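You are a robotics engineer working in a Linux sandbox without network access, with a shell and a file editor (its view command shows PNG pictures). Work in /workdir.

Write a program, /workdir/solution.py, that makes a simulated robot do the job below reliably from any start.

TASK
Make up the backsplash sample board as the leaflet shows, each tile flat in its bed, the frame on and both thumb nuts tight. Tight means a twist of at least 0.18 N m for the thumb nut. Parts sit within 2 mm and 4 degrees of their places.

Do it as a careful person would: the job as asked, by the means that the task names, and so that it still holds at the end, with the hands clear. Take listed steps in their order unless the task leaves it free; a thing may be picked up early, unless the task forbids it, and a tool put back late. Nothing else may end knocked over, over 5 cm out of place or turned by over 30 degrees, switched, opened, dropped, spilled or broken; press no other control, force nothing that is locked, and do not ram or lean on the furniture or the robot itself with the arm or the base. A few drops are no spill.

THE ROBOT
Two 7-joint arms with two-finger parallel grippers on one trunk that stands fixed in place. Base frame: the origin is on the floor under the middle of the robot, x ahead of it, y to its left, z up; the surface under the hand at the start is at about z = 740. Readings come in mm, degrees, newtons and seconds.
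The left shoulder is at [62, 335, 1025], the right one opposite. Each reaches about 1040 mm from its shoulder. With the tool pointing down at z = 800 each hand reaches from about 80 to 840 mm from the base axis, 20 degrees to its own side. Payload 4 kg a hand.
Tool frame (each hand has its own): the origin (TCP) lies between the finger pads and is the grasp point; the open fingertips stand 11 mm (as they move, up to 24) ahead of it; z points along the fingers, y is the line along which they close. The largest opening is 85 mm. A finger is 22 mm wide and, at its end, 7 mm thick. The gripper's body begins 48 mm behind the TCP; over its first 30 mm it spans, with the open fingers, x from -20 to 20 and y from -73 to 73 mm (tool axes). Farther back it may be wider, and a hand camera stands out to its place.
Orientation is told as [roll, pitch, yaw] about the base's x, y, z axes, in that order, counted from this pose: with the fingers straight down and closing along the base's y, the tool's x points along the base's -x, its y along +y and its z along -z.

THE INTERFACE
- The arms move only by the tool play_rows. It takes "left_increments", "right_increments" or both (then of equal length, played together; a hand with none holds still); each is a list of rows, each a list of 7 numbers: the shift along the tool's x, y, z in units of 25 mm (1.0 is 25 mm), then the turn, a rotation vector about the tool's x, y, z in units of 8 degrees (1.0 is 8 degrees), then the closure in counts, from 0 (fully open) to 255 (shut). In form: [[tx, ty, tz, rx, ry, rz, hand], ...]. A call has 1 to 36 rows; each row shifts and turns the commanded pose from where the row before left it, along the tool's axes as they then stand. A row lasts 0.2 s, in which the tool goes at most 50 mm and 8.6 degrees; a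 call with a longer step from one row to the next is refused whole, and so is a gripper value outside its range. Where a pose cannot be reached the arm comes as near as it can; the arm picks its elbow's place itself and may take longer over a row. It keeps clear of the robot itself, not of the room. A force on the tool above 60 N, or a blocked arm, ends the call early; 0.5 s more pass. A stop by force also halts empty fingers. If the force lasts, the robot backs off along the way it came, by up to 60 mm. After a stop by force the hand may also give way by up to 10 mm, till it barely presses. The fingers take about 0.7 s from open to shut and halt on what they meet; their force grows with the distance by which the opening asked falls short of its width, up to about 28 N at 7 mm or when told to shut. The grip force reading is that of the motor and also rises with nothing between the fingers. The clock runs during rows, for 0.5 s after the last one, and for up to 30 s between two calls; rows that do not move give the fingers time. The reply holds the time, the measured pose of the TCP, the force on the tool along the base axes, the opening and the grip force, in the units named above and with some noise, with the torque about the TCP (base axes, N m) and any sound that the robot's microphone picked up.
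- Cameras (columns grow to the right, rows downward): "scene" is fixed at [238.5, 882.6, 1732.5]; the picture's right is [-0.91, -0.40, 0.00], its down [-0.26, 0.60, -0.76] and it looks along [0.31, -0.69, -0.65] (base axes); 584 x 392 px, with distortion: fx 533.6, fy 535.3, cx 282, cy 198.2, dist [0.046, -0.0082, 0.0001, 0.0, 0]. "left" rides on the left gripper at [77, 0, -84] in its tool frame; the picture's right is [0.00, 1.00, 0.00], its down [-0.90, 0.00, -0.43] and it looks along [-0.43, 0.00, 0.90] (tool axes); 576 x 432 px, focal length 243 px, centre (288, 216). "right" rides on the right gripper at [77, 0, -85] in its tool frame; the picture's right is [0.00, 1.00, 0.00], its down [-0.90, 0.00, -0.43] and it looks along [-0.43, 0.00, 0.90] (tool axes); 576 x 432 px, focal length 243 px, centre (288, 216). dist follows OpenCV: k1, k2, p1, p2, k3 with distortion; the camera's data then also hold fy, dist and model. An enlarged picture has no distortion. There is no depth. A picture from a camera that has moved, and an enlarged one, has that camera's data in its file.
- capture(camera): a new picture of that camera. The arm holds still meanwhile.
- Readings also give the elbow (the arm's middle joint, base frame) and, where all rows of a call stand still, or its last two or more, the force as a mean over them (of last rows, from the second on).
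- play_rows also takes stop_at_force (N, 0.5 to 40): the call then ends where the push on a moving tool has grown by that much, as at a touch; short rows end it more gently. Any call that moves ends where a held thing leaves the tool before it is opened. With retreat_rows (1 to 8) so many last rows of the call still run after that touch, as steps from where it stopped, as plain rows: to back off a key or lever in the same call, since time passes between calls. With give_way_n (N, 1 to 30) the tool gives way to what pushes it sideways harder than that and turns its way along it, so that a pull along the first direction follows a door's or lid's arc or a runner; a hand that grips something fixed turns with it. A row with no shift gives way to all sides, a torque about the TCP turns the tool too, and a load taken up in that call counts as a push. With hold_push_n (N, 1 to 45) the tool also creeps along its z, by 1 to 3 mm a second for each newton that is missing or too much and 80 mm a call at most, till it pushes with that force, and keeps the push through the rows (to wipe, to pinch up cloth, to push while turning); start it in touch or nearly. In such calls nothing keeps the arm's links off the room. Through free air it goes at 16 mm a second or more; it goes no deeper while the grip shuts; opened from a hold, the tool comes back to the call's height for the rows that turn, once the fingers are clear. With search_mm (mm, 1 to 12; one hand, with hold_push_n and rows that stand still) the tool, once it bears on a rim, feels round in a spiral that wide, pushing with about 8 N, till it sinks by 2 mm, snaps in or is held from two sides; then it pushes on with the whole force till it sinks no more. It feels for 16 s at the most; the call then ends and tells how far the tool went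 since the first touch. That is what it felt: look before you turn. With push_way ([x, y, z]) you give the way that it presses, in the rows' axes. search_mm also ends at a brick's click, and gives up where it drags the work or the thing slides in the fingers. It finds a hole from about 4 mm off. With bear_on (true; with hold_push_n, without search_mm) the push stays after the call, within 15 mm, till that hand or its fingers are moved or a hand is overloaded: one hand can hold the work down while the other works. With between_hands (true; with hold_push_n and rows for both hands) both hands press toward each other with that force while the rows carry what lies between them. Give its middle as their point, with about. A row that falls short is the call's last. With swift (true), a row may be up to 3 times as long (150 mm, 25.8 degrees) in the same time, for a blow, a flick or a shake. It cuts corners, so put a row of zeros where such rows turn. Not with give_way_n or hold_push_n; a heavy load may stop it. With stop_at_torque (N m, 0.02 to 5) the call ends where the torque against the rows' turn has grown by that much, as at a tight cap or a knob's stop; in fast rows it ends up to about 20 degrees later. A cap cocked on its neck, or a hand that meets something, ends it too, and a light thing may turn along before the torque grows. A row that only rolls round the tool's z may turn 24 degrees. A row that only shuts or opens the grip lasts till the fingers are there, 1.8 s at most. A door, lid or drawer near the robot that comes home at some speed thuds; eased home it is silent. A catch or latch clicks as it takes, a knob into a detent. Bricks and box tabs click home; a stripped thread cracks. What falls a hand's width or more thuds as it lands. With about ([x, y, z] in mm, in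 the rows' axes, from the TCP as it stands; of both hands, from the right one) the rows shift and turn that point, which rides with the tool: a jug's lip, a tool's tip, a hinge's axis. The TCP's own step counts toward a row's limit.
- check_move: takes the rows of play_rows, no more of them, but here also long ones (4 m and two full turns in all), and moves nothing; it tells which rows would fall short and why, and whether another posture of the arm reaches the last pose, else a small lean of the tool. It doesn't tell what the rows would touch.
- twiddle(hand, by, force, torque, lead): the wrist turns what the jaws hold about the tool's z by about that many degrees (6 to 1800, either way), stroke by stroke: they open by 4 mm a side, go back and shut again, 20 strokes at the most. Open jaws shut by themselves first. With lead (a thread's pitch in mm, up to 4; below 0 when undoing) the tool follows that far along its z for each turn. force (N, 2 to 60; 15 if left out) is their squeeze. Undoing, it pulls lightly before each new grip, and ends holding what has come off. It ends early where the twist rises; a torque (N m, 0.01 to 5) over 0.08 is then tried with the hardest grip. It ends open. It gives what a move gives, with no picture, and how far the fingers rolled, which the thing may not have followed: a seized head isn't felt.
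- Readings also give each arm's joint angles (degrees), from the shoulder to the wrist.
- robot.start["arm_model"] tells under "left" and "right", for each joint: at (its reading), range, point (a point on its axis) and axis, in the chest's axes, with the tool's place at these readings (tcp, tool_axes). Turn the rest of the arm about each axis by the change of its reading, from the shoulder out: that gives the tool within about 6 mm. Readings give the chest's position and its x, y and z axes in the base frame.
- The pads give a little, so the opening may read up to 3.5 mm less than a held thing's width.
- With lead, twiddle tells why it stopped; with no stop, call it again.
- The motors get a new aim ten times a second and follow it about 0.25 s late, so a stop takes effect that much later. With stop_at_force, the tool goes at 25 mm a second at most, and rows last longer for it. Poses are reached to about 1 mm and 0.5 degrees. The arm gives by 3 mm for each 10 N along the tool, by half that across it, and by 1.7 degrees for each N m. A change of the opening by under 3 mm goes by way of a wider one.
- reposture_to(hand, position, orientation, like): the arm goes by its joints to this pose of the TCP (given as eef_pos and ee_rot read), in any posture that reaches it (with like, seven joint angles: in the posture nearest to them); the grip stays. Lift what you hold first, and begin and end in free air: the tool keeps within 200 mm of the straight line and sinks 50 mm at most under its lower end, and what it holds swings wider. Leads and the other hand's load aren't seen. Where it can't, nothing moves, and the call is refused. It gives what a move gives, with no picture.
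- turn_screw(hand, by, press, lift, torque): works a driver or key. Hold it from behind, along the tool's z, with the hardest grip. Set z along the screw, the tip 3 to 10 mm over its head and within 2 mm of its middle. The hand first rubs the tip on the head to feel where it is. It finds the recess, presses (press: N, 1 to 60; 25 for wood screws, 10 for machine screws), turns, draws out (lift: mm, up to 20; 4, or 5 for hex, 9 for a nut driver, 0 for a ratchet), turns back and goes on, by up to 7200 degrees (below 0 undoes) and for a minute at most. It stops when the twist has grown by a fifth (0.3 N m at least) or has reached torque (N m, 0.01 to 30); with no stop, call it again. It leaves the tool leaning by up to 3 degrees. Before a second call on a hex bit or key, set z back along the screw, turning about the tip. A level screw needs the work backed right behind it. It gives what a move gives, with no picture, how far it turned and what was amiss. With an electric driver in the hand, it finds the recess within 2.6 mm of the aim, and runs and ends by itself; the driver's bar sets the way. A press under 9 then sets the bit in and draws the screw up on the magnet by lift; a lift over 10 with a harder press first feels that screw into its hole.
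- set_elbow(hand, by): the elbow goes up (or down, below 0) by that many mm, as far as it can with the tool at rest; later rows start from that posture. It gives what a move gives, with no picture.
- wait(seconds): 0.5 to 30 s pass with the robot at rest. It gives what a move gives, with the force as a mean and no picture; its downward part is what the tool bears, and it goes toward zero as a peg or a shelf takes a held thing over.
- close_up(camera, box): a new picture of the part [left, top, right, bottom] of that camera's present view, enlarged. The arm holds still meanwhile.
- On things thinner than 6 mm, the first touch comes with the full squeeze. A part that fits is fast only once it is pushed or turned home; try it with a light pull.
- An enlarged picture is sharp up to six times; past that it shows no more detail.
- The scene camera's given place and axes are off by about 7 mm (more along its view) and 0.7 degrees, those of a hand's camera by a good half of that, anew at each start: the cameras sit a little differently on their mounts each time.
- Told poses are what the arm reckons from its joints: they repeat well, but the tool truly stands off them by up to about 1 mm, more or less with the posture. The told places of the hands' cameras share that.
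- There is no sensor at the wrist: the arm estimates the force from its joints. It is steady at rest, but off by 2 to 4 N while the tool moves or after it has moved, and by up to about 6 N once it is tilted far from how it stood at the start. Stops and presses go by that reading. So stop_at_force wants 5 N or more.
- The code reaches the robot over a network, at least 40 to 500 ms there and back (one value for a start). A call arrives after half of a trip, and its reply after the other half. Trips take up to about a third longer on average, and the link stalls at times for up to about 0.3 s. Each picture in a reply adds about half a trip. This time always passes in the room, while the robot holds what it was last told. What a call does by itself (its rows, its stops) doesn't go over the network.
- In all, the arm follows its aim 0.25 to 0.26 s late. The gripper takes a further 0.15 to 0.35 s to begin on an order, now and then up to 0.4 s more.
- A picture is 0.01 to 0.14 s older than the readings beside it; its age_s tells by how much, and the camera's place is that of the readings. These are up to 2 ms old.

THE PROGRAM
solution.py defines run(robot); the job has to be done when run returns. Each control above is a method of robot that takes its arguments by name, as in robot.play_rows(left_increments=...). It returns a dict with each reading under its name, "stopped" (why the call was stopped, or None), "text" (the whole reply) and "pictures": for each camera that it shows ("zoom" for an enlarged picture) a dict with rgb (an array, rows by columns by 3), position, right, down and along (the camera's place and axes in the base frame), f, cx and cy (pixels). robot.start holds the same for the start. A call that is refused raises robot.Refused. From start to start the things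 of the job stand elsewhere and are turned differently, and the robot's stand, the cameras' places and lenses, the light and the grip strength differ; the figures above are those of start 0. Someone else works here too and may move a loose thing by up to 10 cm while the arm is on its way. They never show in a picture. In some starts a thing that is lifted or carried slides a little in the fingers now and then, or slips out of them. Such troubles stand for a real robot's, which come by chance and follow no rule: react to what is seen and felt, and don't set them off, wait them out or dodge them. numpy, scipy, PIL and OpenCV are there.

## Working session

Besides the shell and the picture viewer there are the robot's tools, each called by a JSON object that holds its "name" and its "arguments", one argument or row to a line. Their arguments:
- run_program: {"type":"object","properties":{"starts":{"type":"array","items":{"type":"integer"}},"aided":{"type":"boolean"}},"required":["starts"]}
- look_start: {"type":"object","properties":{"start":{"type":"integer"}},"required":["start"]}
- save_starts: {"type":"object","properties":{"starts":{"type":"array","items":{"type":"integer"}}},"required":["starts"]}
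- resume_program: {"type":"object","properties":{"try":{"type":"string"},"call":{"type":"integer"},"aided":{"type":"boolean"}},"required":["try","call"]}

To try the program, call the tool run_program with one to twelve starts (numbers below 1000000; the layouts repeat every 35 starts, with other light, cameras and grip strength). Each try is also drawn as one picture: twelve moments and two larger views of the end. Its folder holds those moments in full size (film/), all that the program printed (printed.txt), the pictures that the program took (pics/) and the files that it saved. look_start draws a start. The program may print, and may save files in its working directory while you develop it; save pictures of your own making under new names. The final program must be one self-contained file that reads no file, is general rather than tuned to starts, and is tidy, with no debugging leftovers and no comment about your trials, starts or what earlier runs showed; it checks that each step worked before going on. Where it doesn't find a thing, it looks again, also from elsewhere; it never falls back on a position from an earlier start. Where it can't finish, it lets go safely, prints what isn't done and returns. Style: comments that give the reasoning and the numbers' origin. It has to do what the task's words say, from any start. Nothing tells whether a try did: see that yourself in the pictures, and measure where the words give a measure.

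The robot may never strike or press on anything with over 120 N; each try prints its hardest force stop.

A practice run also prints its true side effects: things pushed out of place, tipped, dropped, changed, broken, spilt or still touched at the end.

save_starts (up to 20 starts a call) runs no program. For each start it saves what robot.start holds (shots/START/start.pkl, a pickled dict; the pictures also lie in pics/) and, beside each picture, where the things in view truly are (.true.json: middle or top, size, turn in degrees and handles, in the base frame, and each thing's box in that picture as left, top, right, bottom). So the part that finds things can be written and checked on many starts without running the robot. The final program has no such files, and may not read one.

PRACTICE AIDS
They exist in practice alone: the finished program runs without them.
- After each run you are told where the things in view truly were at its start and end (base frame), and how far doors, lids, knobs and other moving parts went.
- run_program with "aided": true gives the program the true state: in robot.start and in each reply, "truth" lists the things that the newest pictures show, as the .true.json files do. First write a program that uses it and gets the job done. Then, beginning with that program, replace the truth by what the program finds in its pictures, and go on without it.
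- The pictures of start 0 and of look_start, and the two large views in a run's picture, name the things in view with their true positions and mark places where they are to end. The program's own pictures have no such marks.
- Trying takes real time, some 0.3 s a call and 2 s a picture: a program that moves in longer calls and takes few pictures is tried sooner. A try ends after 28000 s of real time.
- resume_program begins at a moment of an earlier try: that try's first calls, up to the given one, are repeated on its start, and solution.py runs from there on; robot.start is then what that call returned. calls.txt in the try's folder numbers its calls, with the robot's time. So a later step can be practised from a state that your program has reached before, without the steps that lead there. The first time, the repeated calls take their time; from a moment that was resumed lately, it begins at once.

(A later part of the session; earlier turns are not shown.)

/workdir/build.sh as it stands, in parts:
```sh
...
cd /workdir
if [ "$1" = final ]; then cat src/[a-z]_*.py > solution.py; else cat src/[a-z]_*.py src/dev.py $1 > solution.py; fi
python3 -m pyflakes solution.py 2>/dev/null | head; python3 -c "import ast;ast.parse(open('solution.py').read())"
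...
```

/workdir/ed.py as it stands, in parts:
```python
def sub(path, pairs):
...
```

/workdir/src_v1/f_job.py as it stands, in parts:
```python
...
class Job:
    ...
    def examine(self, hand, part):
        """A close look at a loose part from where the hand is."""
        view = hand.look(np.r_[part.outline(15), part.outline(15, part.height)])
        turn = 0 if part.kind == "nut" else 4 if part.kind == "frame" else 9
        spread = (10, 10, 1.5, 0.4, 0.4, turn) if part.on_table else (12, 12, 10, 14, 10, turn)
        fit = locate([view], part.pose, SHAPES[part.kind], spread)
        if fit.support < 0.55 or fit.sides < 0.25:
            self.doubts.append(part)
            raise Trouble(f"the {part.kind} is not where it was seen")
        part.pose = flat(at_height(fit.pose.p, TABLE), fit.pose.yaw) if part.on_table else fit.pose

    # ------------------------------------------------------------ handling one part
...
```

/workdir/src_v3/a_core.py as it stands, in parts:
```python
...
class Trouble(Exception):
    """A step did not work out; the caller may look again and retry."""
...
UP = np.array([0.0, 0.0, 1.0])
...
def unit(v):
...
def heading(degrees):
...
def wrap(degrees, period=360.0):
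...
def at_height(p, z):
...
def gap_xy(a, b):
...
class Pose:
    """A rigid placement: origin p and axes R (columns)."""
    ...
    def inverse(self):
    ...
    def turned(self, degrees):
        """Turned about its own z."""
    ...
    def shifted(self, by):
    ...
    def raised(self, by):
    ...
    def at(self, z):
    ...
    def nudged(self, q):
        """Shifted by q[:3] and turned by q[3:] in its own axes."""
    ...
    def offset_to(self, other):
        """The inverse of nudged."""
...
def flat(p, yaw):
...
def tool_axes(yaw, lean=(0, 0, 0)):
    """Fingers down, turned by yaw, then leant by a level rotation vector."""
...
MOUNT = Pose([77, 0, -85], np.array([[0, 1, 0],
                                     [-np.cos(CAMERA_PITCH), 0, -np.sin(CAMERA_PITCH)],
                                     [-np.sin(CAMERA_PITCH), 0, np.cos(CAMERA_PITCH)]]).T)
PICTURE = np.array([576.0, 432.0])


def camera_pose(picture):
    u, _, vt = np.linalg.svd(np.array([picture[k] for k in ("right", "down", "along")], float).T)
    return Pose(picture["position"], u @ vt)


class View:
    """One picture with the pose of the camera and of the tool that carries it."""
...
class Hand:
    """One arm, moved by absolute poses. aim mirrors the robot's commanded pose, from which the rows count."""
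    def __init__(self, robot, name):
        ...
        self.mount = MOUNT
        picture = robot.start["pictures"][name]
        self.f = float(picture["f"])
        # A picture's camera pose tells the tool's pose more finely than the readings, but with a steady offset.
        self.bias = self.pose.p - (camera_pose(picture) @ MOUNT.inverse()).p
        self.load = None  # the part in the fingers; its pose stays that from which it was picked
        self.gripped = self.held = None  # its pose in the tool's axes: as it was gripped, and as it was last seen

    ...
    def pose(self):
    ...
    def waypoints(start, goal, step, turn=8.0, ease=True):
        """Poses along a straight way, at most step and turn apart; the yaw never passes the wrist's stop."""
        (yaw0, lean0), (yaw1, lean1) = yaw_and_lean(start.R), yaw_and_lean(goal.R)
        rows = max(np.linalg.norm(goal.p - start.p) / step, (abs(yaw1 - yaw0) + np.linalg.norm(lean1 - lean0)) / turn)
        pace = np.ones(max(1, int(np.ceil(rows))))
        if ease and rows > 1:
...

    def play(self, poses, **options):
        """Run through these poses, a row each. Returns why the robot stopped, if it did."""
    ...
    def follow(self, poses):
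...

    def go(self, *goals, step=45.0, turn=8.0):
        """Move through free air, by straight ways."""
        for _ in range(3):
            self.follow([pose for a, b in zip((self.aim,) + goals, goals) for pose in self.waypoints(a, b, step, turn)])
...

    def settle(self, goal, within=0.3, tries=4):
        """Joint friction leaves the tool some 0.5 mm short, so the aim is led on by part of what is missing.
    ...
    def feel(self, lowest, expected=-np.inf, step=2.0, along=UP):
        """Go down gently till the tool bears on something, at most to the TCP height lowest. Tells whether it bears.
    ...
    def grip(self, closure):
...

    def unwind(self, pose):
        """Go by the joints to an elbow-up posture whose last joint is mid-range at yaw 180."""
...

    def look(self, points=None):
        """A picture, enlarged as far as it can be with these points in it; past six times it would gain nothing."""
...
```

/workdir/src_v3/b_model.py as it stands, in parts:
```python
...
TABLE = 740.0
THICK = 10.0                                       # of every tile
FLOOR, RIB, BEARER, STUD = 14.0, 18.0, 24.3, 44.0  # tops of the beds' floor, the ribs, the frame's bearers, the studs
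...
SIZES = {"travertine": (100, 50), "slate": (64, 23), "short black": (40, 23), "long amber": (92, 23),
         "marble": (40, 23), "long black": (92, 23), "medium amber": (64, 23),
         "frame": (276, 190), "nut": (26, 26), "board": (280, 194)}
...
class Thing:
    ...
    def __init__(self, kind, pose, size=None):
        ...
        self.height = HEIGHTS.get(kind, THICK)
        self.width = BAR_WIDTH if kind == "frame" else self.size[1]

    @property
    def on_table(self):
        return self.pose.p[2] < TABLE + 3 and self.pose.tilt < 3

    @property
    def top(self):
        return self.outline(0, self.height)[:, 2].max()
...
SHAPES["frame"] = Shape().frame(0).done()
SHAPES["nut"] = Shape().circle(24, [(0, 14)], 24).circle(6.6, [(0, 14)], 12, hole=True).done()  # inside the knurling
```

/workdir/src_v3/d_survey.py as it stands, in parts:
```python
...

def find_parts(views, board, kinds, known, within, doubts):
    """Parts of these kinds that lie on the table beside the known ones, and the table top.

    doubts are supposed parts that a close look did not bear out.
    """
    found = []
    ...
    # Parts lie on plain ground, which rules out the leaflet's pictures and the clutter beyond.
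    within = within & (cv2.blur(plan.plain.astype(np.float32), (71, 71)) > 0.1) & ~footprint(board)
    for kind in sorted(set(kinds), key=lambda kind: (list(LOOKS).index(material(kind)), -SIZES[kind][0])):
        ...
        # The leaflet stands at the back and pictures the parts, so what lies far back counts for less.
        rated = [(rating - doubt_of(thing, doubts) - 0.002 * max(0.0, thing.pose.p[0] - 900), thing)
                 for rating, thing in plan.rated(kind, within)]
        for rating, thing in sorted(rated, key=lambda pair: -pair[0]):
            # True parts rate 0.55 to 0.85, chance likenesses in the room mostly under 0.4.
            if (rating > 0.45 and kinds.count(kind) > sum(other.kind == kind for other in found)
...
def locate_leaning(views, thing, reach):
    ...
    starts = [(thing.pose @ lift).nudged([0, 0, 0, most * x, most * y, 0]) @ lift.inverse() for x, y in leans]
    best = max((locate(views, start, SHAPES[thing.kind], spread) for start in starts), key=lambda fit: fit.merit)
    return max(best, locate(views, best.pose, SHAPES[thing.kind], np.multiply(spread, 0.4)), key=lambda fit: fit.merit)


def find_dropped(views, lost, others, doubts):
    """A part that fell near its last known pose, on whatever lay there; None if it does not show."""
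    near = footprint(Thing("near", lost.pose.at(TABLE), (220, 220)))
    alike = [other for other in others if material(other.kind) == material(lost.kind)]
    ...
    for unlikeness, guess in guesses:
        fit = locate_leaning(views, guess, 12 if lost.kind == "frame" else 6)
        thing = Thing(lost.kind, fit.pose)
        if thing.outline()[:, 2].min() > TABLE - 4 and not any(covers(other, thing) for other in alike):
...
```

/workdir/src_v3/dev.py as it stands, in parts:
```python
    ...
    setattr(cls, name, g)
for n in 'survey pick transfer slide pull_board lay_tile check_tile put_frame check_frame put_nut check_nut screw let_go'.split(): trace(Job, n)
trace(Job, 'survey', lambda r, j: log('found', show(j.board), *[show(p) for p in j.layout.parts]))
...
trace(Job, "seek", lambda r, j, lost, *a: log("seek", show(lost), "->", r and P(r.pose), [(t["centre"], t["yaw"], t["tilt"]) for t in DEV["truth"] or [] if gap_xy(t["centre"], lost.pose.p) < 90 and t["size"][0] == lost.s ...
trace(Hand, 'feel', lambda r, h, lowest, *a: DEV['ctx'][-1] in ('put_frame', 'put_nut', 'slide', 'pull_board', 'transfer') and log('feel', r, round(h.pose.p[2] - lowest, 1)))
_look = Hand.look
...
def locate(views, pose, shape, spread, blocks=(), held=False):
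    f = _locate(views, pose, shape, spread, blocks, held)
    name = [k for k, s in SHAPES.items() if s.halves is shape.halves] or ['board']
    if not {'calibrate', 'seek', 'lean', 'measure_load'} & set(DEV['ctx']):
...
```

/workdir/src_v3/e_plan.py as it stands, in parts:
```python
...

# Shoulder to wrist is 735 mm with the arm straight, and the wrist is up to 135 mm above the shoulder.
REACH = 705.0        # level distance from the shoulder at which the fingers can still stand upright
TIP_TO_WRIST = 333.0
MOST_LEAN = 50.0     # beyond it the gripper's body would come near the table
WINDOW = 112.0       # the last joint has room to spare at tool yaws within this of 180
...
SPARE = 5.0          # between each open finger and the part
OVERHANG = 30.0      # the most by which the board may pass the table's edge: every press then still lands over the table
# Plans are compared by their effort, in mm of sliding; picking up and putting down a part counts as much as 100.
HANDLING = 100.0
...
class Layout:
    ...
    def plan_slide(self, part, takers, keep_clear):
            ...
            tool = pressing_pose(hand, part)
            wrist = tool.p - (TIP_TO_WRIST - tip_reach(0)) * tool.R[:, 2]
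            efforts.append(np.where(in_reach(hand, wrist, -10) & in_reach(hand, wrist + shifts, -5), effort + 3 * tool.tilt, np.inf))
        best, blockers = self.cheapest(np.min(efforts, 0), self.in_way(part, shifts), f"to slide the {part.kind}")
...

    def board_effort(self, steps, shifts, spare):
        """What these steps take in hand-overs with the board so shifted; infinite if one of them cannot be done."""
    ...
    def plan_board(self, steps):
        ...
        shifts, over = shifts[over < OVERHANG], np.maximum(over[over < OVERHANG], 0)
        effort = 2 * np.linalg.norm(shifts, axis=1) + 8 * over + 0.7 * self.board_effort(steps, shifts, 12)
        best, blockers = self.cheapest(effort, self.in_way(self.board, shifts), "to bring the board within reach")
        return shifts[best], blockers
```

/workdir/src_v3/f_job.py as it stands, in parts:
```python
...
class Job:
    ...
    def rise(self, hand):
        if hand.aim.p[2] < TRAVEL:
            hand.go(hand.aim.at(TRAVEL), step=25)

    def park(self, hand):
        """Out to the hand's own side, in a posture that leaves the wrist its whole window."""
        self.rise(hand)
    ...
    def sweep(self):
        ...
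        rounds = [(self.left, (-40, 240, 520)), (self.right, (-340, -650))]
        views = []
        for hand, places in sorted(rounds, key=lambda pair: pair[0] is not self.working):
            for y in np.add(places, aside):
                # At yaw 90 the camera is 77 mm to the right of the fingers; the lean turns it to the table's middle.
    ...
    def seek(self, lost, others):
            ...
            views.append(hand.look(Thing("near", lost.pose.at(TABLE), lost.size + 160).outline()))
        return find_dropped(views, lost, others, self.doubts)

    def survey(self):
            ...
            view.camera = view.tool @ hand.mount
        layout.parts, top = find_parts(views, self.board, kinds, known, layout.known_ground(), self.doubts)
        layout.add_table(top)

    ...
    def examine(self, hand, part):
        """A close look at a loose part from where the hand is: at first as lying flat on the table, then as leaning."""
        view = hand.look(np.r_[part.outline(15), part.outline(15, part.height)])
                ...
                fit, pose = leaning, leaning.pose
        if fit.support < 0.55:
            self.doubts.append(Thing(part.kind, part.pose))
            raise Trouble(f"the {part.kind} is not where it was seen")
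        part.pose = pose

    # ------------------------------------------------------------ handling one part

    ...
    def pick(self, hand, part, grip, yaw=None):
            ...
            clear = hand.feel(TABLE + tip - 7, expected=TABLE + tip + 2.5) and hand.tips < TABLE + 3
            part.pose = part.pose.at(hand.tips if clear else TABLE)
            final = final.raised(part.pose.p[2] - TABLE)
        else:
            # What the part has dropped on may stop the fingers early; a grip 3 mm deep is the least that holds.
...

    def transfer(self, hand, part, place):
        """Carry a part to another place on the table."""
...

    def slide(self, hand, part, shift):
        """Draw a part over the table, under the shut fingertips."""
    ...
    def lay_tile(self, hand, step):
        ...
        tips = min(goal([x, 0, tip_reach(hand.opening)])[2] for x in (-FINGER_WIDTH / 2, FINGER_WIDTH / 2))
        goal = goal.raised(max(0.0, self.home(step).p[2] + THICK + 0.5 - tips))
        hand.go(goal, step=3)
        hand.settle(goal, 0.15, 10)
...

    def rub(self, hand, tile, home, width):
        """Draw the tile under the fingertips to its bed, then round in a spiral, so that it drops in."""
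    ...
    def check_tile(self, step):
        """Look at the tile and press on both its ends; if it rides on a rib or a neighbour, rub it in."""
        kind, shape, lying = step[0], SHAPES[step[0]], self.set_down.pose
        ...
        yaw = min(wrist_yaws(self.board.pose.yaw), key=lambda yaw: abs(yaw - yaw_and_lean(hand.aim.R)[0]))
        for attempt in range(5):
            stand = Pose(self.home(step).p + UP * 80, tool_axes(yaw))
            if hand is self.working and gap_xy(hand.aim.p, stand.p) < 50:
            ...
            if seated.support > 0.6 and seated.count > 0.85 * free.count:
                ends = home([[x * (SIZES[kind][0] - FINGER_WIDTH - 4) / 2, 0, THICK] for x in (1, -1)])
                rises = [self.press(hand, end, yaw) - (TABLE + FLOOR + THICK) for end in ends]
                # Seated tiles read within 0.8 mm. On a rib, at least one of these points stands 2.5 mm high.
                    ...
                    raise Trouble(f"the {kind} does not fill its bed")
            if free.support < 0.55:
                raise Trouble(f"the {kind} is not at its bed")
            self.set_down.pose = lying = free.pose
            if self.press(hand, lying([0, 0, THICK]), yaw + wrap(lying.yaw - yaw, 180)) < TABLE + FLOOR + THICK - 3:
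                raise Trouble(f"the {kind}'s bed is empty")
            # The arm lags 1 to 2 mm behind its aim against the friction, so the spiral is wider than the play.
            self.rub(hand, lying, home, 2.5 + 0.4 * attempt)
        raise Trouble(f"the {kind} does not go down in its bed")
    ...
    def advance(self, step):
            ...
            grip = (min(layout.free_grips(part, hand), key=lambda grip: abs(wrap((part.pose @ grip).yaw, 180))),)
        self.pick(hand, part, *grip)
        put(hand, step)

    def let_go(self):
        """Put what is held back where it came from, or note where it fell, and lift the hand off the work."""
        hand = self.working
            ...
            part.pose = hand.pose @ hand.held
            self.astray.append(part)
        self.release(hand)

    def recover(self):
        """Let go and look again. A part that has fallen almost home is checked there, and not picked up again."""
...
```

```bash
cd /workdir; cat > /tmp/m.py <<'E'
import sys; sys.path.insert(0,'/workdir')
from tl import *
rows=[]
for f in sorted(glob.glob('shots/*/start.pkl')):
    s=pickle.load(open(f,'rb'))
    class R: start=s
    for n in('left','right'):
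        h=Hand(R,n); rows.append(MOUNT.offset_to(h.pose.inverse()@camera_pose(s['pictures'][n])))
rows=np.array(rows);print(len(rows),rows.mean(0).round(2),rows.std(0).round(2),np.abs(rows).max(0).round(2))
print([ (j['range']) for j in s['arm_model']['left']['joints']] if 'joints' in s['arm_model']['left'] else s['arm_model']['left']['range'])
E
python3 /tmp/m.py; ls runs | tr '\n' ' '; for f in t10 t12 t21 t22 t23 t24; do echo "== $f"; cat $f.py | cut -c1-220; done; grep -n "capture\|close_up" runs/016_start22/calls.txt | head -3
```

```text
70 [-0.02  0.11 -0.05  0.02  0.   -0.  ] [0.82 0.94 0.48 0.06 0.06 0.05] [1.7  4.02 0.96 0.13 0.19 0.13]
[[-175.0, 175.0], [-126.0, 126.0], [-175.0, 175.0], [2.0, 145.0], [-175.0, 175.0], [-117.0, 117.0], [-175.0, 175.0]]
002_start1 004_start6 005_start6 006_start0 007_start0 008_start0 009_start0 010_start0 010_start21 010_start27 010_start8 011_start14 011_start2 011_start20 011_start26 011_start27 011_start31 011_start34 011_start5 011_start56 011_start8 012_start0 012_start20 012_start56 012_start8 013_start0 013_start2 013_start21 013_start8 014_start0 014_start8 015_start15 015_start2 015_start20 015_start21 015_start26 015_start8 016_start14 016_start19 016_start20 016_start21 016_start22 016_start26 016_start27 016_start5 016_start6 016_start8 == t10
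from tl import *
V=loadpk('014_start8')
def dfit(v,pose,sh,held=False,k=2,bl=()):
    im=canvas(v,k);p=Profiles(v,pose,sh,.4,bl,held);o,w=p.peaks(.4)
    for i,j in enumerate(p.index):
        good=w[i]>.3 and abs(o[i])<max(.9,.25*p.scale[i])
        dl(im,v,pose(sh.points[j]-sh.halves[j]*.6),pose(sh.points[j]+sh.halves[j]*.6),((0,255,0) if good else (0,0,255)) if not p.crease[i] else ((255,255,0) if good else (255,0,255)),k)
    return im
if __name__=='__main__':
    sh=SHAPES['short black'];ims=[]
    f=locate([V[42]],flat([693,-196,740],171),sh,(10,10,1.5,.4,.4,9));print(S(f,f.pose));ims.append(dfit(V[42],f.pose,sh))
    v=V[51];f=locate([v],v.tool@Pose(*v.d['held']),sh,(1.5, 1, 1.2, 1, 1.2, 0.7),held=True);print(S(f,f.pose));ims.append(dfit(v,f.pose,sh,True))
    tile_ims([im[100:760,250:900] for im in ims],2,'pics/s.png')
== t12
from t10 import *
V=loadpk('014_start0');sh=SHAPES['nut'];ims=[]
f=locate([V[95]],flat([597,327,740],0),sh,(10,10,1.5,.4,.4,0));print(S(f,f.pose),P(f.pose));ims.append(dfit(V[95],f.pose,sh))
v=V[107];f=locate([v],v.tool@Pose(*v.d['held']),sh,(2,1,2,1,2,0),held=True);print(S(f,f.pose));ims.append(dfit(v,f.pose,sh,True))
v=V[109];f=locate([v],flat([633,20,773],0),sh,(3,3,3,1,1,0));print(S(f,f.pose),P(f.pose));ims.append(dfit(v,f.pose,sh))
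ims=[im[120:720,290:870] for im in ims]
sh=SHAPES['frame']
for n in (94,104,108):
    v=V[n];f=locate([v],flat([640.5,-101.5,764],-87),sh,(5,5,2,.3,.3,2));print(S(f,f.pose),P(f.pose));im=dfit(v,f.pose,sh);ims.append(cv2.resize(im,(580,435)));ims[-1]=np.vstack([ims[-1],np.zeros((165,580,3),np.uint8)])
    print(resid(v,f.pose,sh,key=lambda p,o,c:(round(p[2],1),round(abs(p@o)),int(o[0]),int(o[1]),bool(c))))
tile_ims(ims,3,'pics/s.png')
== t21
from tl import *
import os
for s in sorted(int(x) for x in os.listdir('shots')):
    st=pickle.load(open(f'shots/{s}/start.pkl','rb'))
    class R: start=st
    o=[]
    for n in ('left','right'):
        h=Hand(R,n); c=camera_pose(st['pictures'][n])
        o.append(f"{n} yaw {yaw_and_lean(h.pose.R)[0]:.0f} bias {np.round(h.bias,1)} rot {np.round(h.pose.offset_to(c@MOUNT.inverse())[3:],2)}")
    print(s,*o)
== t22
from tl import *
import re
V=loadpk('016_start19')
st=pickle.load(open(f'shots/19/start.pkl','rb'))
class R: start=st
H={n:Hand(R,n) for n in ('left','right')}
print(st['right_eef_pos'],st['right_joint angles'],st['pictures']['right']['position'])
pos={}
for l in open('runs/016_start19/log.txt'):
    m=re.match(r'\[(\d+) \d+s\] +! play_rows (\[.*?\])',l)
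    if m: pos[int(m[1])]=np.array(eval(m[2]))
for v in V:
    c=v.d['call']-1
    if c in pos and np.linalg.norm(pos[c]-v.tool.p)<10: print(v.n,v.d['hand'],np.round(v.tool.p),round(yaw_and_lean(v.tool.R)[0]),'bias now',np.round(pos[c]-(v.tool.p-H[v.d['hand']].bias),1))
== t23
from tl import *
V=loadpk('016_start8')
lost=Thing('long black',flat([710,242,752],91))
views=V[86:88]
near = footprint(Thing("near", lost.pose.at(TABLE), (220, 220)))
for height in (2, 12, 22, 32):
    plan = Plan(views[:1], TABLE + height + lost.height)
    print(height,'plain cells',len(plan.plain_cells))
    for r,t in sorted(plan.rated(lost.kind,near,spared=1),key=lambda p:-p[0])[:4]: print('  ',round(r,2),round(plan.unlikeness(t),2),P(t.pose))
sheet(V,[86,87,93,94],cols=2)
== t24
from tl import *
import re
# where did the tile end, in board axes; how high were the tips meant to be above the felt height
for run in sys.argv[1:]:
    V=loadpk(run); L=open(f'runs/{run}/log.txt').read().split('\n')
    for i,v in enumerate(V[:-1]):
        d=v.d; n=V[i+1]
        if not d['load'] or n.d['load'] or 'check_tile' not in n.tag: continue
        k=d['load']; g=v.tool@Pose(*d['gripped'])
        T=[t for t in n.d['truth'] if abs(t['size'][0]-SIZES[k][0])<1.5 and abs(t['size'][1]-SIZES[k][1])<1.5]
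        t1=min(T,key=lambda t:np.linalg.norm(np.array(t['centre'])-g.p))
        b1=[t for t in n.d['truth'] if 'board' in t['name']][0]
        step=STEPS[len(d['done'])]; Bb=Pose(*n.d['board'])
        B=flat([*b1['centre'][:2],740],Bb.yaw); e=(B@home_of(step)).inverse()(np.array(t1['centre'],float))
        calls=[(int(l[1:l.index(' ')]),l) for l in L if l.startswith('[')]
        pr=[float(l.split()[-1]) for c,l in calls if c>n.d['call'] and ' press ' in l]; pr=[p for p in pr if p<1][:2]
        se=[l[l.index('settled')+8:] for c,l in calls if c>=d['call'] and 'settled' in l][:1]
        if t1['tilt'] or '-a' in run: print(run[4:],d['hand'][0],f'{k:13s}',step[1:],'end',np.round(e[:2],1),'tilt',t1['tilt'],'clear',pr and round(Bb.p[2]+.5-740-np.mean(pr),1),se,'yaw',round(yaw_and_lean(v.tool.R)[0]),
        else: OK=globals().setdefault('OKS',[]); OK.append((pr and Bb.p[2]+.5-740-np.mean(pr) or 0,abs(step[2])<20 or step[2]<0))
a=np.array(OKS); print(np.round(np.sort(a[a[:,1]>0,0]),1))
5:5 19.9 s close_up
7:7 23.3 s close_up
9:9 27.0 s close_up
```

```bash
cd /workdir; grep -n "pick\|INJECT\|TROUBLE\|seek\|put_nut\|screw" runs/016_start22/log.txt | tail -40 | cut -c1-200; ls start0 start0/pics; head -c 600 start0/pics/000_left.json
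```

```text
118:[313 636s]  > pick right marble@[510, -478, 740]/172 [0.0, 0.0, 0.0] y0.0 t0.0
120:[321 651s] picked ground -0.26 o 23.3 held [ 0.    0.   25.36] j [-17.2, 43.3, 1.6, 101.4, -1.8, 35.3, 14.4]
134:[345 691s]   > pick right medium amber@[718, -418, 740]/100 [0.0, 0.0, 0.0] y0.0 t0.0
136:[354 707s]  picked ground -0.74 o 23.3 held [ 0.    0.   25.74] j [0.0, 64.8, 21.2, 51.7, -21.3, 66.6, -64.2]
142:[369 740s]  > pick right long black@[720, -445, 740]/161 [0.0, 0.0, 0.0] y0.0 t0.0
144:[378 755s] picked ground -0.86 o 22.8 held [ 0.    0.   25.96] j [-6.8, 65.2, 9.2, 48.9, -9.1, 66.4, -4.3]
157:[400 795s]  > pick right medium amber@[701, -380, 740]/97 [0.0, 0.0, 0.0] y0.0 t0.0
159:[408 811s] picked ground -0.76 o 22.8 held [ 0.    0.   25.66] j [4.5, 62.1, 22.5, 58.7, -22.5, 63.2, -65.9]
176:[446 874s]  > pick right travertine@[745, -254, 740]/93 [0.0, 0.0, 0.0] y0.0 t0.0
178:[455 892s] picked ground -0.67 o 49.9 held [ 0.    0.   22.47] j [12.2, 69.4, 20.2, 40.8, -19.9, 72.0, -85.1]
181:[456 895s]  TROUBLE the right arm stopped in row 6 (right hand): the held thing left the tool; the commanded pose is now the measured one
189:[463 908s]   seek travertine@[746, -254, 763]/93 -> [745.0, -253.6, 738.8] y93.2 t1.1 [([746.0, -252.0, 745.0], -87.0, 0)]
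191:[475 938s]  > pick right travertine@[745, -254, 739]/93 [0.0, 0.0, 0.0] y0.0 t0.0
193:[485 964s] picked ground -0.9 o 49.9 held [ 0.   0.  23.1] j [9.9, 68.9, 11.9, 40.9, -11.6, 70.9, -88.9]
211:[527 1039s]  > pick right travertine@[748, -344, 745]/111 [0.0, 0.0, 0.0] y0.0 t0.0
214:[537 1059s] picked ground -1.1 o 49.9 held [ 0.   0.  22.7] j [2.0, 69.1, 11.3, 40.5, -11.3, 71.3, -59.7]
227:[560 1098s]  > pick left frame@[716, 260, 741]/174 [0.0, -85.0, 0.0] y0.0 t0.0 174.00
229:[571 1120s] picked ground -0.63 o 19.9 held [-0.   85.   25.93] j [-3.6, 65.0, -6.3, 49.7, 6.4, 65.7, 4.6]
244:[612 1211s]  > pick right nut@[530, 184, 736]/0 [0.0, 0.0, 0.0] y0.0 t0.0
246:[622 1237s] picked ground -0.72 o 25.7 held [ 0.    0.   28.22] j [45.1, 70.4, -8.1, 36.8, 8.1, 73.4, -50.2]
247:[622 1237s] > put_nut right [nut,-122.00,0]
252:[630 1252s]  > screw right
261:[638 1444s]   > pick left nut@[702, 426, 736]/0 [0.0, 0.0, 0.0] y0.0 t0.0
263:[648 1466s]  picked ground -0.52 o 25.7 held [ 0.    0.   28.22] j [-10.6, 62.0, -5.4, 56.0, 5.7, 62.4, 5.4]
265:[653 1479s]  > pick right nut@[510, 191, 740]/0 [0.0, 0.0, 0.0] y0.0 t0.0
268:[659 1494s]   TROUBLE the nut is not where it was seen
272:[677 1530s]  > pick right nut@[558, 112, 736]/0 [0.0, 0.0, 0.0] y0.0 t0.0
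274:[688 1557s] picked ground -0.62 o 25.7 held [ 0.    0.   28.52] j [38.4, 64.8, -8.3, 49.8, 8.1, 66.0, -45.0]
275:[688 1557s] > put_nut right [nut,122.00,0]
277:[690 1562s]  TROUBLE the right arm stopped in row 9 (right hand): the held thing left the tool; the commanded pose is now the measured one
288:[699 1580s]   seek nut@[631, 9, 781]/9 -> [595.3, 99.6, 753.3] y0.6 t24.5 []
290:[711 1612s]  > pick right nut@[595, 100, 753]/1 [0.0, 0.0, 0.0] y0.0 t0.0
293:[718 1631s] picked ground -0.76 o 24.7 held [ 0.    0.   28.56] j [36.2, 68.9, -8.3, 40.1, 8.1, 71.7, -41.3]
294:[718 1631s] > put_nut right [nut,122.00,0]
310:[767 1747s]  TROUBLE the nut does not go on the stud
321:[781 1775s]   seek nut@[596, 101, 763]/19 -> [600.9, 85.3, 750.1] y-0.0 t16.1 [([598.0, 84.0, 747.0], 63.0, 0)]
323:[793 1803s]  > pick right nut@[601, 85, 750]/-0 [0.0, 0.0, 0.0] y0.0 t0.0
326:[804 1826s] picked ground -0.82 o 25.7 held [ 0.    0.   28.72] j [33.7, 67.4, -11.5, 44.2, 11.1, 69.5, -41.9]
327:[804 1826s] > put_nut right [nut,122.00,0]
332:[814 1844s]  > screw right
start0:
pics

start0/pics:
000_left.json
000_left.png
000_right.json
000_right.png
000_scene.json
000_scene.png
{"position": [298.4, 25.8, 1098.6], "right": [0.0012, 1.0, -0.0013], "down": [0.9023, -0.0005, 0.431], "along": [0.431, -0.0017, -0.9023], "f": 242.6, "cx": 288.0, "cy": 216.0, "age_s": 0.044}
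```

```bash
cd /workdir; cat > /tmp/e1.py <<'E'
import sys; sys.path.insert(0,'/workdir')
from ed import sub
sub('src/a_core.py',[
('''PICTURE = np.array([576.0, 432.0])
''','''PICTURE = np.array([576.0, 432.0])
# From the arm model: the wrist is 309.5 behind the TCP, and at most 737 from the shoulder, of which 7 are kept in hand.
WRIST, ARM = 309.5, 730.0
'''),
('''        picture = robot.start["pictures"][name]
        self.f = float(picture["f"])
        # A picture's camera pose tells the tool's pose more finely than the readings, but with a steady offset.
        self.bias = self.pose.p - (camera_pose(picture) @ MOUNT.inverse()).p
''','''        self.f = float(robot.start["pictures"][name]["f"])
        self.table = TABLE  # the table's height as this hand last felt it
'''),
('''        rows = max(np.linalg.norm(goal.p - start.p) / step, (abs(yaw1 - yaw0) + np.linalg.norm(lean1 - lean0)) / turn)
''','''        if abs(yaw1 - yaw0) > 300:
            yaw1 = yaw0 + wrap(yaw1 - yaw0)
        rows = max(np.linalg.norm(goal.p - start.p) / step, (abs(yaw1 - yaw0) + np.linalg.norm(lean1 - lean0)) / turn)
'''),
('''    def go(self, *goals, step=45.0, turn=8.0):
        """Move through free air, by straight ways."""
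''','''    def drawn_in(self, pose):
        """The pose, shifted towards the shoulder if the straight arm would fall short of it."""
        wrist = pose([0, 0, -WRIST]) - self.shoulder
        out = at_height(wrist, 0)
        return pose.shifted(-unit(out) * max(0.0, np.linalg.norm(out) - np.sqrt(ARM ** 2 - wrist[2] ** 2)))

    def go(self, *goals, step=45.0, turn=8.0):
        """Move through free air, by straight ways."""
        goals = tuple(self.drawn_in(goal) for goal in goals)
'''),
('''    def unwind(self, pose):''','''    def unroll(self):
        """Roll the last joint back if it is near its stop (175), as it may be after turning a nut."""
        angle = self.reading[self.name + "_joint angles"][-1]
        if abs(angle) > 125:
            self.follow([self.aim.turned(-self.side * angle * share) for share in np.linspace(0, 1, 24)[1:]])

    def unwind(self, pose):'''),
(('''        if box:
            picture''',None),'''        self.reading = self.robot.close_up(camera=self.name, box=box) if box else self.robot.capture(camera=self.name)
        picture = self.reading["pictures"]["zoom" if box else self.name]
        # The camera's axes tell how the tool is turned more finely than the readings do.
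        return View(picture, Pose(self.pose.p, camera_axes(picture) @ MOUNT.R.T), self.mount, self.opening)
'''),
('''def camera_pose(picture):''','''def camera_axes(picture):'''),
('''    return Pose(picture["position"], u @ vt)''','''    return u @ vt'''),
])
sub('src/b_model.py',[
('''        self.width = BAR_WIDTH if kind == "frame" else self.size[1]

''','''        self.width = BAR_WIDTH if kind == "frame" else self.size[1]
        self.upturned = False  # a nut that has dropped may lie collar up

    @property
    def shape(self):
        return UPTURNED_NUT if self.upturned else SHAPES[self.kind]

'''),
('''SHAPES["nut"] = Shape().circle(24, [(0, 14)], 24).circle(6.6, [(0, 14)], 12, hole=True).done()  # inside the knurling
''','''# The nut is a knurled head, 26 by 9, on a collar, 16 by 5. Its top face shows best inside the knurling.
SHAPES["nut"] = Shape().circle(24, [(0, 14)], 24).circle(6.6, [(0, 14)], 12, hole=True).done()
UPTURNED_NUT = Shape().circle(26, [(0, 9)], 24).circle(16, [(0, 14)], 16).circle(6.6, [(0, 14)], 12, hole=True).done()
DISTANT_NUT = Shape().circle(26, [(0, 9)], 24).circle(6.6, [(0, 14)], 12, hole=True).done()  # fits either way up
'''),
])
sub('src/d_survey.py',[
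('''def find_parts(views, board, kinds, known, within, doubts):
    """Parts of these kinds that lie on the table beside the known ones, and the table top.

    doubts are supposed parts that a close look did not bear out.
    """''','''def find_parts(views, board, kinds, known, earlier, within, doubts):
    """Parts of these kinds that lie on the table beside the known ones, and the table top.

    earlier are the parts as they were last seen; doubts are supposed parts that a close look did not bear out.
    """'''),
('(71, 71)) > 0.1)','(71, 71)) > 0.04)'),
('''        rated = [(rating - doubt_of(thing, doubts) - 0.002 * max(0.0, thing.pose.p[0] - 900), thing)
                 for rating, thing in plan.rated(kind, within)]
        for rating, thing in sorted(rated, key=lambda pair: -pair[0]):
''','''        rated = [(rating - 0.002 * max(0.0, thing.pose.p[0] - 900), thing) for rating, thing in plan.rated(kind, within)]
        # A part that shows badly this time is taken to lie where it was, until a close look says otherwise.
        rated += [(0.5, part) for part in earlier if part.kind == kind]
        rated = [(rating - doubt_of(thing, doubts), thing) for rating, thing in rated]
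        for rating, thing in sorted(rated, key=lambda pair: -pair[0]):
'''),
('''    best = max((locate(views, start, SHAPES[thing.kind], spread) for start in starts), key=lambda fit: fit.merit)
    return max(best, locate(views, best.pose, SHAPES[thing.kind], np.multiply(spread, 0.4)), key=lambda fit: fit.merit)


def find_dropped(views, lost, others, doubts):
    """A part that fell near its last known pose, on whatever lay there; None if it does not show."""
''','''    best = max((locate(views, start, thing.shape, spread) for start in starts), key=lambda fit: fit.merit)
    return max(best, locate(views, best.pose, thing.shape, np.multiply(spread, 0.4)), key=lambda fit: fit.merit)


def locate_lying(view, thing):
    """Fit a loose part in a close look: at first as lying flat on the table, then as leaning."""
    turn = {"nut": 0, "frame": 4}.get(thing.kind, 9)
    fit = locate([view], flat(at_height(thing.pose.p, TABLE), thing.pose.yaw), thing.shape, (10, 10, 2, 0.4, 0.4, turn))
    fit.pose = flat(at_height(fit.pose.p, TABLE), fit.pose.yaw)
    if fit.support < 0.75 or not thing.on_table:
        leaning = locate_leaning([view], thing, 8)
        if leaning.merit > 1.2 * fit.merit and not Thing(thing.kind, leaning.pose).on_table:
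            return leaning
    return fit


def find_dropped(wide, views, lost, others, doubts):
    """A part that fell near its last known pose, on whatever lay there; None if it does not show.

    The wide view, which has bare table in it to judge colours by, gives guesses; the close views test them.
    """
'''),
('plan = Plan(views[:1], TABLE','plan = Plan([wide], TABLE'),
('''        fit = locate_leaning(views, guess, 12 if lost.kind == "frame" else 6)
''','''        if lost.kind == "nut":
            fit = locate(views, guess.pose, DISTANT_NUT, (6, 6, 8, 0, 0, 0))
        else:
            fit = locate_leaning(views, guess, 12 if lost.kind == "frame" else 6)
'''),
])
sub('src/e_plan.py',[
('''# Shoulder to wrist is 735 mm with the arm straight, and the wrist is up to 135 mm above the shoulder.
REACH = 705.0        # level distance from the shoulder at which the fingers can still stand upright
TIP_TO_WRIST = 333.0
''','''REACH = 705.0        # level distance from the shoulder at which the fingers still stand upright, 150 mm over the table
TIP_TO_WRIST = WRIST + tip_reach(0)
'''),
('''            wrist = tool.p - (TIP_TO_WRIST - tip_reach(0)) * tool.R[:, 2]
''','''            wrist = tool([0, 0, -WRIST])
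'''),
('''OVERHANG = 30.0      # the most by which the board may pass the table's edge: every press then still lands over the table
''','''OVERHANG = 28.0      # the most by which the board may pass the table's edge; beyond it a foot would drop off
# Leans of the tool between which a nut is swung to turn it over; at the second the camera is 35 mm over the table.
SWING = (52.0, -35.0)
'''),
('''        effort = 2 * np.linalg.norm(shifts, axis=1) + 8 * over + 0.7 * self.board_effort(steps, shifts, 12)
''','''        effort = 2 * np.linalg.norm(shifts, axis=1) + 8 * over + 30 * np.maximum(over - 12, 0)
        effort += 0.7 * self.board_effort(steps, shifts, 12)
'''),
('''    def board_effort(self, steps, shifts, spare):''','''    def plan_swing(self, nut, hand):
        """A place on the table, with the tool's yaw, at which the hand has room to swing to both sides over a nut."""
        places = self.spots("nut", [hand])[0][1]
        poses, efforts = [], []
        for yaw in (75, 90, 105, 120, 135, 225, 240, 255, 270, 285):
            # The leaning gripper comes low over the table from 130 mm behind the nut to 160 mm on its camera's side.
            zone = Thing("swing", flat(UP * TABLE - 15 * heading(yaw), yaw), (290, 110))
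            effort = gap_xy(places, nut.pose.p) + 30 * np.maximum(-self.edge_room(zone, places), 0)
            # Leaning across the arm's direction asks least of the wrist.
            outs = places - at_height(hand.shoulder, 0)
            effort += 3 * HANDLING * np.abs(outs @ heading(yaw)) / np.linalg.norm(outs, axis=1)
            for lean in SWING:
                wrists = gap_xy(places + heading(yaw) * TIP_TO_WRIST * np.sin(np.radians(lean)), hand.shoulder)
                effort[(wrists < 400) | (wrists > REACH)] = np.inf
            for other in self.around(nut):
                effort[zone.gap(other, places) < 5] = np.inf
            poses += [flat(place + UP * TABLE, yaw) for place in places]
            efforts.append(effort)
        return poses[self.cheapest(np.concatenate(efforts), {}, "to turn the nut over")[0]]

    def board_effort(self, steps, shifts, spare):'''),
])
sub('src/f_job.py',[
('''            hand.go(hand.aim.at(TRAVEL), step=25)

''','''            hand.go(hand.aim.at(TRAVEL), step=25)
        hand.unroll()

'''),
('''        views = []
        for yaw in np.array([180, 250 if self.surveys % 2 else 110]):
''','''        views = []
        for yaw in np.array([250 if self.surveys % 2 else 110, 180]):
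'''),
('return find_dropped(views, lost,','return find_dropped(hand.look(), views, lost,'),
('''        layout.parts, top = find_parts(views, self.board, kinds, known, layout.known_ground(), self.doubts)
''','''        earlier = [part for part in layout.parts if part.on_table and part not in known + self.astray]
        layout.parts, top = find_parts(views, self.board, kinds, known, earlier, layout.known_ground(), self.doubts)
'''),
(('''        """A close look at a loose part from where the hand is''','''        if fit.support < 0.55:
            self.doubts'''),'''        """A close look at a loose part from where the hand is."""
        view = hand.look(np.r_[part.outline(15), part.outline(15, part.height)])
        part.upturned = False
        fit = locate_lying(view, part)
        if part.kind == "nut":
            part.upturned = True
            other = locate_lying(view, part)
            part.upturned = other.support > fit.support + 0.05
            fit = other if part.upturned else fit
'''),
('''        part.pose = pose

    # ---''','''        part.pose = fit.pose

    # ---'''),
('''            part.pose = part.pose.at(hand.tips if clear else TABLE)
            final = final.raised(part.pose.p[2] - TABLE)
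''','''            if clear:
                hand.table = hand.tips
                part.pose, final = part.pose.at(hand.table), final.raised(hand.table - TABLE)
'''),
(('''    def transfer(self, hand, part, place):''','''    def slide(self'''),'''    def put_down(self, hand, place):
        part = hand.load
        if not self.lower(hand, place):
            raise Trouble(f"something lies where the {part.kind} was to go")
        lying = hand.pose @ hand.held
        part.pose = flat(at_height(lying.p, TABLE), lying.yaw)
        self.release(hand)
        self.layout.parts.append(part)

    def transfer(self, hand, part, place):
        """Carry a part to another place on the table."""
        self.pick(hand, part, self.layout.free_grips(part, hand)[0])
        self.put_down(hand, place)

    def turn_over(self, hand):
        """Put down the upturned nut that the hand holds and right it, in two swings: on to its rim, on to its collar."""
        nut = hand.load
        place = self.layout.plan_swing(nut, hand)
        self.put_down(hand, place)
        self.travel(hand, Pose(nut.pose.p + UP * 65, tool_axes(place.yaw)))
        self.examine(hand, nut)

        def tool(lean, height, across):
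            """The head's middle, at this height, lies 3.5 mm behind the tips and so far across the pads."""
            middle = Pose(at_height(nut.pose.p, hand.table + height), tool_axes(place.yaw)).nudged([0, 0, 0, 0, lean, 0])
            return middle @ Pose([-across, 0, 3.5 - tip_reach(nut.width)])

        hand.go(tool(SWING[0], 45, -9))
        # The grip lies where the pads' low corners just clear the table. In between, the open fingers stay beside the
        # standing nut, so that it cannot roll away.
        for start, end, across in ((4.5, 13, -9), (13, 9.5, 1.7)):
            goal = tool(SWING[0], start, across)
            hand.go(goal.raised(5), step=10, turn=5)
            hand.settle(goal.raised(5), 0.5)
            if hand.feel(goal.p[2] - 5, expected=goal.p[2] + 2):
                hand.go(hand.aim.at(hand.pose.p[2] + 1.5))
            self.close_on(hand, "nut", nut.width)
            goal = tool(SWING[1], end, across)
            hand.go(hand.aim.raised(25), goal.raised(20), goal.raised(4), step=10, turn=5)
            hand.feel(goal.p[2] - 4, expected=goal.p[2] + 3)
            self.check_grip(hand, "nut", nut.width)
            hand.grip(counts(nut.width + 2 * SPARE))
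            hand.go(goal.raised(6), tool(np.mean(SWING), 18, -3.5), step=10, turn=5)

'''),
('''        goal = goal.raised(max(0.0, self.home(step).p[2] + THICK + 0.5 - tips))
''','''        goal = goal.raised(max(0.0, hand.table + FLOOR + THICK + 0.7 - tips))
'''),
('''    def rub(self, hand, tile, home, width):''','''    def skim(self, hand, kind, home, yaw):
        """Pass the open fingers to and fro just above the laid tiles: what stands proud is pushed in over its bed."""
        opening = SIZES[kind][1] + 20
        tool = Pose(at_height(home.p, hand.table + FLOOR + THICK + 0.8 + tip_reach(opening)), tool_axes(yaw))
        hand.closure = counts(opening)
        hand.go(tool.at(max(hand.aim.p[2], tool.p[2] + 15)), tool.raised(15), step=15)
        if not hand.feel(tool.p[2]):
            hand.settle(tool)
            # Each finger goes 0.5 mm past the seated tile's edge, which makes up for the arm's lag.
            stops = [hand.aim.nudged([0, y, 0, 0, 0, 0]) for y in (0, 10.5, -10.5, 0)]
            hand.play([pose for a, b in zip(stops, stops[1:]) for pose in hand.waypoints(a, b, 1.5, ease=False)],
                      stop_at_force=15)

    def rub(self, hand, tile, home, width):'''),
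('''if it rides on a rib or a neighbour, rub it in."""''','''if it rides on a rib or a neighbour, coax it in."""'''),
('for attempt in range(5):\n            stand','for attempt in range(8):\n            stand'),
('''                ends = home([[x * (SIZES[kind][0] - FINGER_WIDTH - 4) / 2, 0, THICK] for x in (1, -1)])
''','''                half = (SIZES[kind][0] - FINGER_WIDTH - 4) / 2
                # An end that is too far is pressed as near to it as the arm gets.
                lines = [home([[x * share, 0, THICK] for share in (1, 0.7, 0.4, 0)]) for x in (half, -half)]
                ends = [line[in_reach(hand, line, -15).argmax()] for line in lines]
'''),
('''            if free.support < 0.55:
                raise Trouble(f"the {kind} is not at its bed")
            self.set_down.pose = lying = free.pose
''','''            if free.support < 0.55 and attempt:
                raise Trouble(f"the {kind} is not at its bed")
            if attempt % 2 == 0:
                self.skim(hand, kind, home, yaw)
                continue
            self.set_down.pose = lying = free.pose
'''),
('2.5 + 0.4 * attempt','2.3 + 0.25 * attempt'),
('''        self.pick(hand, part, *grip)
        put(hand, step)
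''','''        self.pick(hand, part, *grip)
        if part.upturned:
            return self.turn_over(hand)
        put(hand, step)
'''),
('''            self.astray.append(part)
        self.release(hand)
''','''            self.astray.append(part)
        if part or hand.aim.p[2] < TRAVEL - 1:
            self.release(hand)
'''),
])
sub('src/dev.py',[("put_nut check_nut screw let_go'","put_nut check_nut screw let_go skim rub turn_over'"),
("'pull_board', 'transfer')","'pull_board', 'transfer', 'turn_over', 'skim')"),
("name = [k for k, s in SHAPES.items() if s.halves is shape.halves] or ['board']","name = [k for k, s in {**SHAPES, 'upturned': UPTURNED_NUT}.items() if s.halves is shape.halves] or ['board']"),
])
E
python3 /tmp/e1.py && echo "MOST_TROUBLES = 9" > /tmp/x.py && ./build.sh /tmp/x.py; python3 t9.py 0 | cut -c1-150
```

```text
0 RRRRRRRRd(tr30)Rd(tr151)RLLd(nu153)hR 0 0.4s
1 eB[-48, 0]o-19 RRd(sl76)RRRRRRd(tr10)Rd(tr170)RLLhR 48 0.8s
2 eB[-64, 0]o-37 Rd(tr40)RRRRRRRd(tr170)Rd(tr201)RLLhR 64 0.6s
3 eeB[-88, 0]o-33 ehLRhLRRhLLd(me161)RRRLLL 88 1.4s
4 B[-40, 8]o5 ehLRhLd(sh63)RRd(ma30)RRd(me144)RRd(tr160)RLLL 41 0.7s
5 eeB[-64, -64]o13 RhLRRRd(ma95)RRd(me14)RRd(tr98)RLB[0, -176]o15 Ld(nu36)hR 248 0.9s
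6 B[-40, -24]o9 RRd(sl81)Rd(sh70)RRRRRRd(tr102)RLB[0, -168]o9 hRhR 196 0.5s
7 B[-40, 0]o-13 eehLRhLRRd(ma20)hLRRRd(tr113)RLL- 40 0.9s
8 eB[-40, 0]o-71 LLLed(sh85)hLLhLLd(me149)LLd(tr41)hLLLL 40 1.1s
9 B[-48, 0]o-11 ehLRhLd(sh110)RRRRRd(tr54)Rd(tr41)RLLL 48 0.7s
10 eB[-96, 0]o-7 ehLRhLRRRRLRRLLL 96 0.9s
11 eeB[-72, -56]o-1 RRRd(sh81)LRRLRd(tr22)Rd(tr91)RLLd(nu50)hR 91 1.2s
12 eeB[-48, -8]o-31 eehLRhLLRhLRRd(tr61)Rd(tr72)RLLL 49 1.5s
13 eB[-88, -16]o3 RRRRRRRRd(tr41)Rd(tr82)RLLhR 89 0.6s
14 eeeeeeeeeTROUBLE the parts are in each other's way 0 4.0s
15 eB[-88, 0]o-29 eehLRhLRRhLd(tr70)d(lo94)RRRRLLL 88 1.1s
16 eB[-24, -8]o-41 RRRRRRRRRd(tr139)RLLd(nu42)hR 25 0.5s
17 B[-32, 0]o-39 hLhLhLd(tr54)d(sh184)LLhLhLLhLd(tr36)RLLL 32 0.8s
18 eB[-88, 8]o1 eehLRRRRRRRd(tr60)Rd(tr70)RLLL 88 1.1s
19 B[-16, 16]o1 hLhLRd(sh100)hLhLd(ma60)RhLLRd(tr143)LLB[-8, 192]o5 LL 209 0.7s
20 B[-24, 56]o-65 hLd(tr41)hLhLLLhLhLLd(tr184)hLd(tr143)hLLLL 61 0.9s
21 B[-16, -16]o-3 RRd(sl170)RRRRRRRd(tr92)RLB[-24, -136]o19 hRd(nu76)hR 157 0.5s
22 eeB[-32, -128]o-3 RRRd(sh104)d(tr71)d(sh78)RRRed(lo67)RRRd(tr200)RLB[-16, -208]o13 RhR 339 1.1s
23 eeB[-72, -56]o1 RRRd(sh149)RRRRRd(tr58)Rd(tr90)RLLhR 91 1.1s
24 eB[-72, -48]o5 RRRd(sh76)RRLed(lo180)RRRd(tr114)RLLhR 87 0.9s
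25 eeB[-64, -16]o-19 eed(fr63)hLRRRRRRRd(tr40)Rd(tr133)RLLhR 66 1.7s
26 B[-40, 8]o37 Rd(tr136)RRd(sh255)RRRRRd(tr22)Rd(tr182)RLhRL 41 0.5s
27 B[-24, 8]o3 hLRLd(sh175)LLhLhLLd(tr117)Ld(tr224)LLeB[-8, 176]o7 LL 187 0.8s
28 eB[-24, 0]o-27 RRRRRRRRd(tr92)Rd(tr110)RLLd(nu128)hR 24 0.7s
29 eB[-72, -8]o-11 ehLRhLLRRd(lo45)RRd(tr22)Rd(tr160)RLLL 72 1.1s
30 eeB[-56, -16]o-27 Rd(tr40)RRRRRRRd(tr150)Rd(tr72)RLLhR 58 1.1s
31 eeB[-64, 32]o-65 ehLhLLLLhLhLLd(tr152)Ld(tr120)RL[-25]Ld(nu89)L 72 1.6s
32 eB[-16, 16]o-55 hLhLhLLLhLd(lo204)LLd(tr61)hLd(tr42)RLLL 23 1.1s
33 B[-56, 8]o-9 ehLRhLd(sh166)RRRRRd(tr130)Rd(tr40)RLLL 57 0.8s
34 eeB[-96, 24]o11 Rd(tr153)RRRRRRRd(tr136)Rd(tr130)RLLd(nu36)hR 99 0.9s
```

```bash
cd /workdir; python3 t9.py 0 14 | cut -c1-250 | tail -32; for s in 1 2 3 4 5 6; do (python3 t9.py $s > /tmp/t9_$s.txt &) ; done; sleep 75; grep -h "TROUBLE\|LOOP" /tmp/t9_?.txt | cut -c1-150; grep -ho "^[0-9]* .*o[2-9][0-9] " /tmp/t9_?.txt | cut -c1-150; nproc
```

```text
0 [('travertine', array([ 664., -153.]), 1), ('long black', array([ 591., -173.]), 1), ('medium amber', array([ 534., -178.]), 2), ('travertine', array([ 795., -156.]), 0)] [('board', array([ 638., -134.]))]
0 [('long black', array([ 591., -173.]), 1), ('medium amber', array([ 534., -178.]), 2), ('travertine', array([ 795., -156.]), 0)] [('board', array([ 638., -134.]))]
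0 [('long black', array([ 591., -173.]), 1), ('travertine', array([ 795., -156.]), 0)] [('board', array([ 638., -134.]))]
1 [('medium amber', array([531., 169.]), 2)] [('long black', array([520., 190.]))]
0 [('long black', array([ 591., -173.]), 1), ('travertine', array([ 795., -156.]), 0)] [('board', array([ 638., -134.]))]
0 [('travertine', array([ 795., -156.]), 0)] [('board', array([ 638., -134.]))]
1 [('marble', array([ 750., -317.]), 1)] [('travertine', array([ 765., -296.]))]
2 [('travertine', array([ 691., -302.]), 1)] [('marble', array([ 700., -320.]))]
3 [('travertine', array([ 590., -316.]), 1)] [('travertine', array([ 630., -300.]))]
0 [('travertine', array([ 795., -156.]), 0)] [('board', array([ 638., -134.]))]
1 [('travertine', array([ 691., -302.]), 1), ('slate', array([ 682., -395.]), 1), ('short black', array([ 610., -405.]), 1)] [('travertine', array([ 625., -326.]))]
2 [('travertine', array([ 549., -309.]), 1)] [('short black', array([ 560., -340.]))]
3 [('travertine', array([ 691., -302.]), 1), ('slate', array([ 682., -395.]), 1), ('short black', array([ 610., -405.]), 1), ('marble', array([ 750., -317.]), 1)] [('travertine', array([ 789., -349.]))]
4 [('long black', array([519., 190.]), 2)] [('short black', array([520., 160.]))]
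0 [('travertine', array([ 795., -156.]), 0)] [('board', array([ 638., -134.]))]
1 [('travertine', array([ 691., -302.]), 1), ('slate', array([ 682., -395.]), 1), ('short black', array([ 610., -405.]), 1)] [('travertine', array([ 625., -326.]))]
0 [('travertine', array([ 795., -156.]), 0)] [('board', array([ 638., -134.]))]
1 [('travertine', array([ 691., -302.]), 1), ('slate', array([ 682., -395.]), 1)] [('travertine', array([ 625., -326.]))]
2 [('travertine', array([ 549., -309.]), 1)] [('slate', array([ 550., -320.]))]
3 [('travertine', array([ 691., -302.]), 1), ('slate', array([ 682., -395.]), 1), ('marble', array([ 750., -317.]), 1)] [('travertine', array([ 789., -349.]))]
4 [('short black', array([519., 162.]), 2)] [('slate', array([520., 190.]))]
0 [('travertine', array([ 795., -156.]), 0)] [('board', array([ 638., -134.]))]
1 [('travertine', array([ 691., -302.]), 1), ('slate', array([ 682., -395.]), 1)] [('travertine', array([ 625., -326.]))]
0 [('travertine', array([ 795., -156.]), 0)] [('board', array([ 638., -134.]))]
1 [('travertine', array([ 691., -302.]), 1)] [('travertine', array([ 625., -326.]))]
2 [('travertine', array([ 549., -309.]), 1), ('long amber', array([ 535., -390.]), 1)] [('travertine', array([ 550., -330.]))]
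3 [('slate', array([521., 189.]), 2)] [('long amber', array([520., 190.]))]
4 [('long black', array([520., 311.]), 1)] [('slate', array([520., 300.]))]
5 [('short black', array([520., 401.]), 1)] [('long black', array([520., 400.]))]
14 eeeeeeeeeTROUBLE the parts are in each other's way 0 4.5s
2
```

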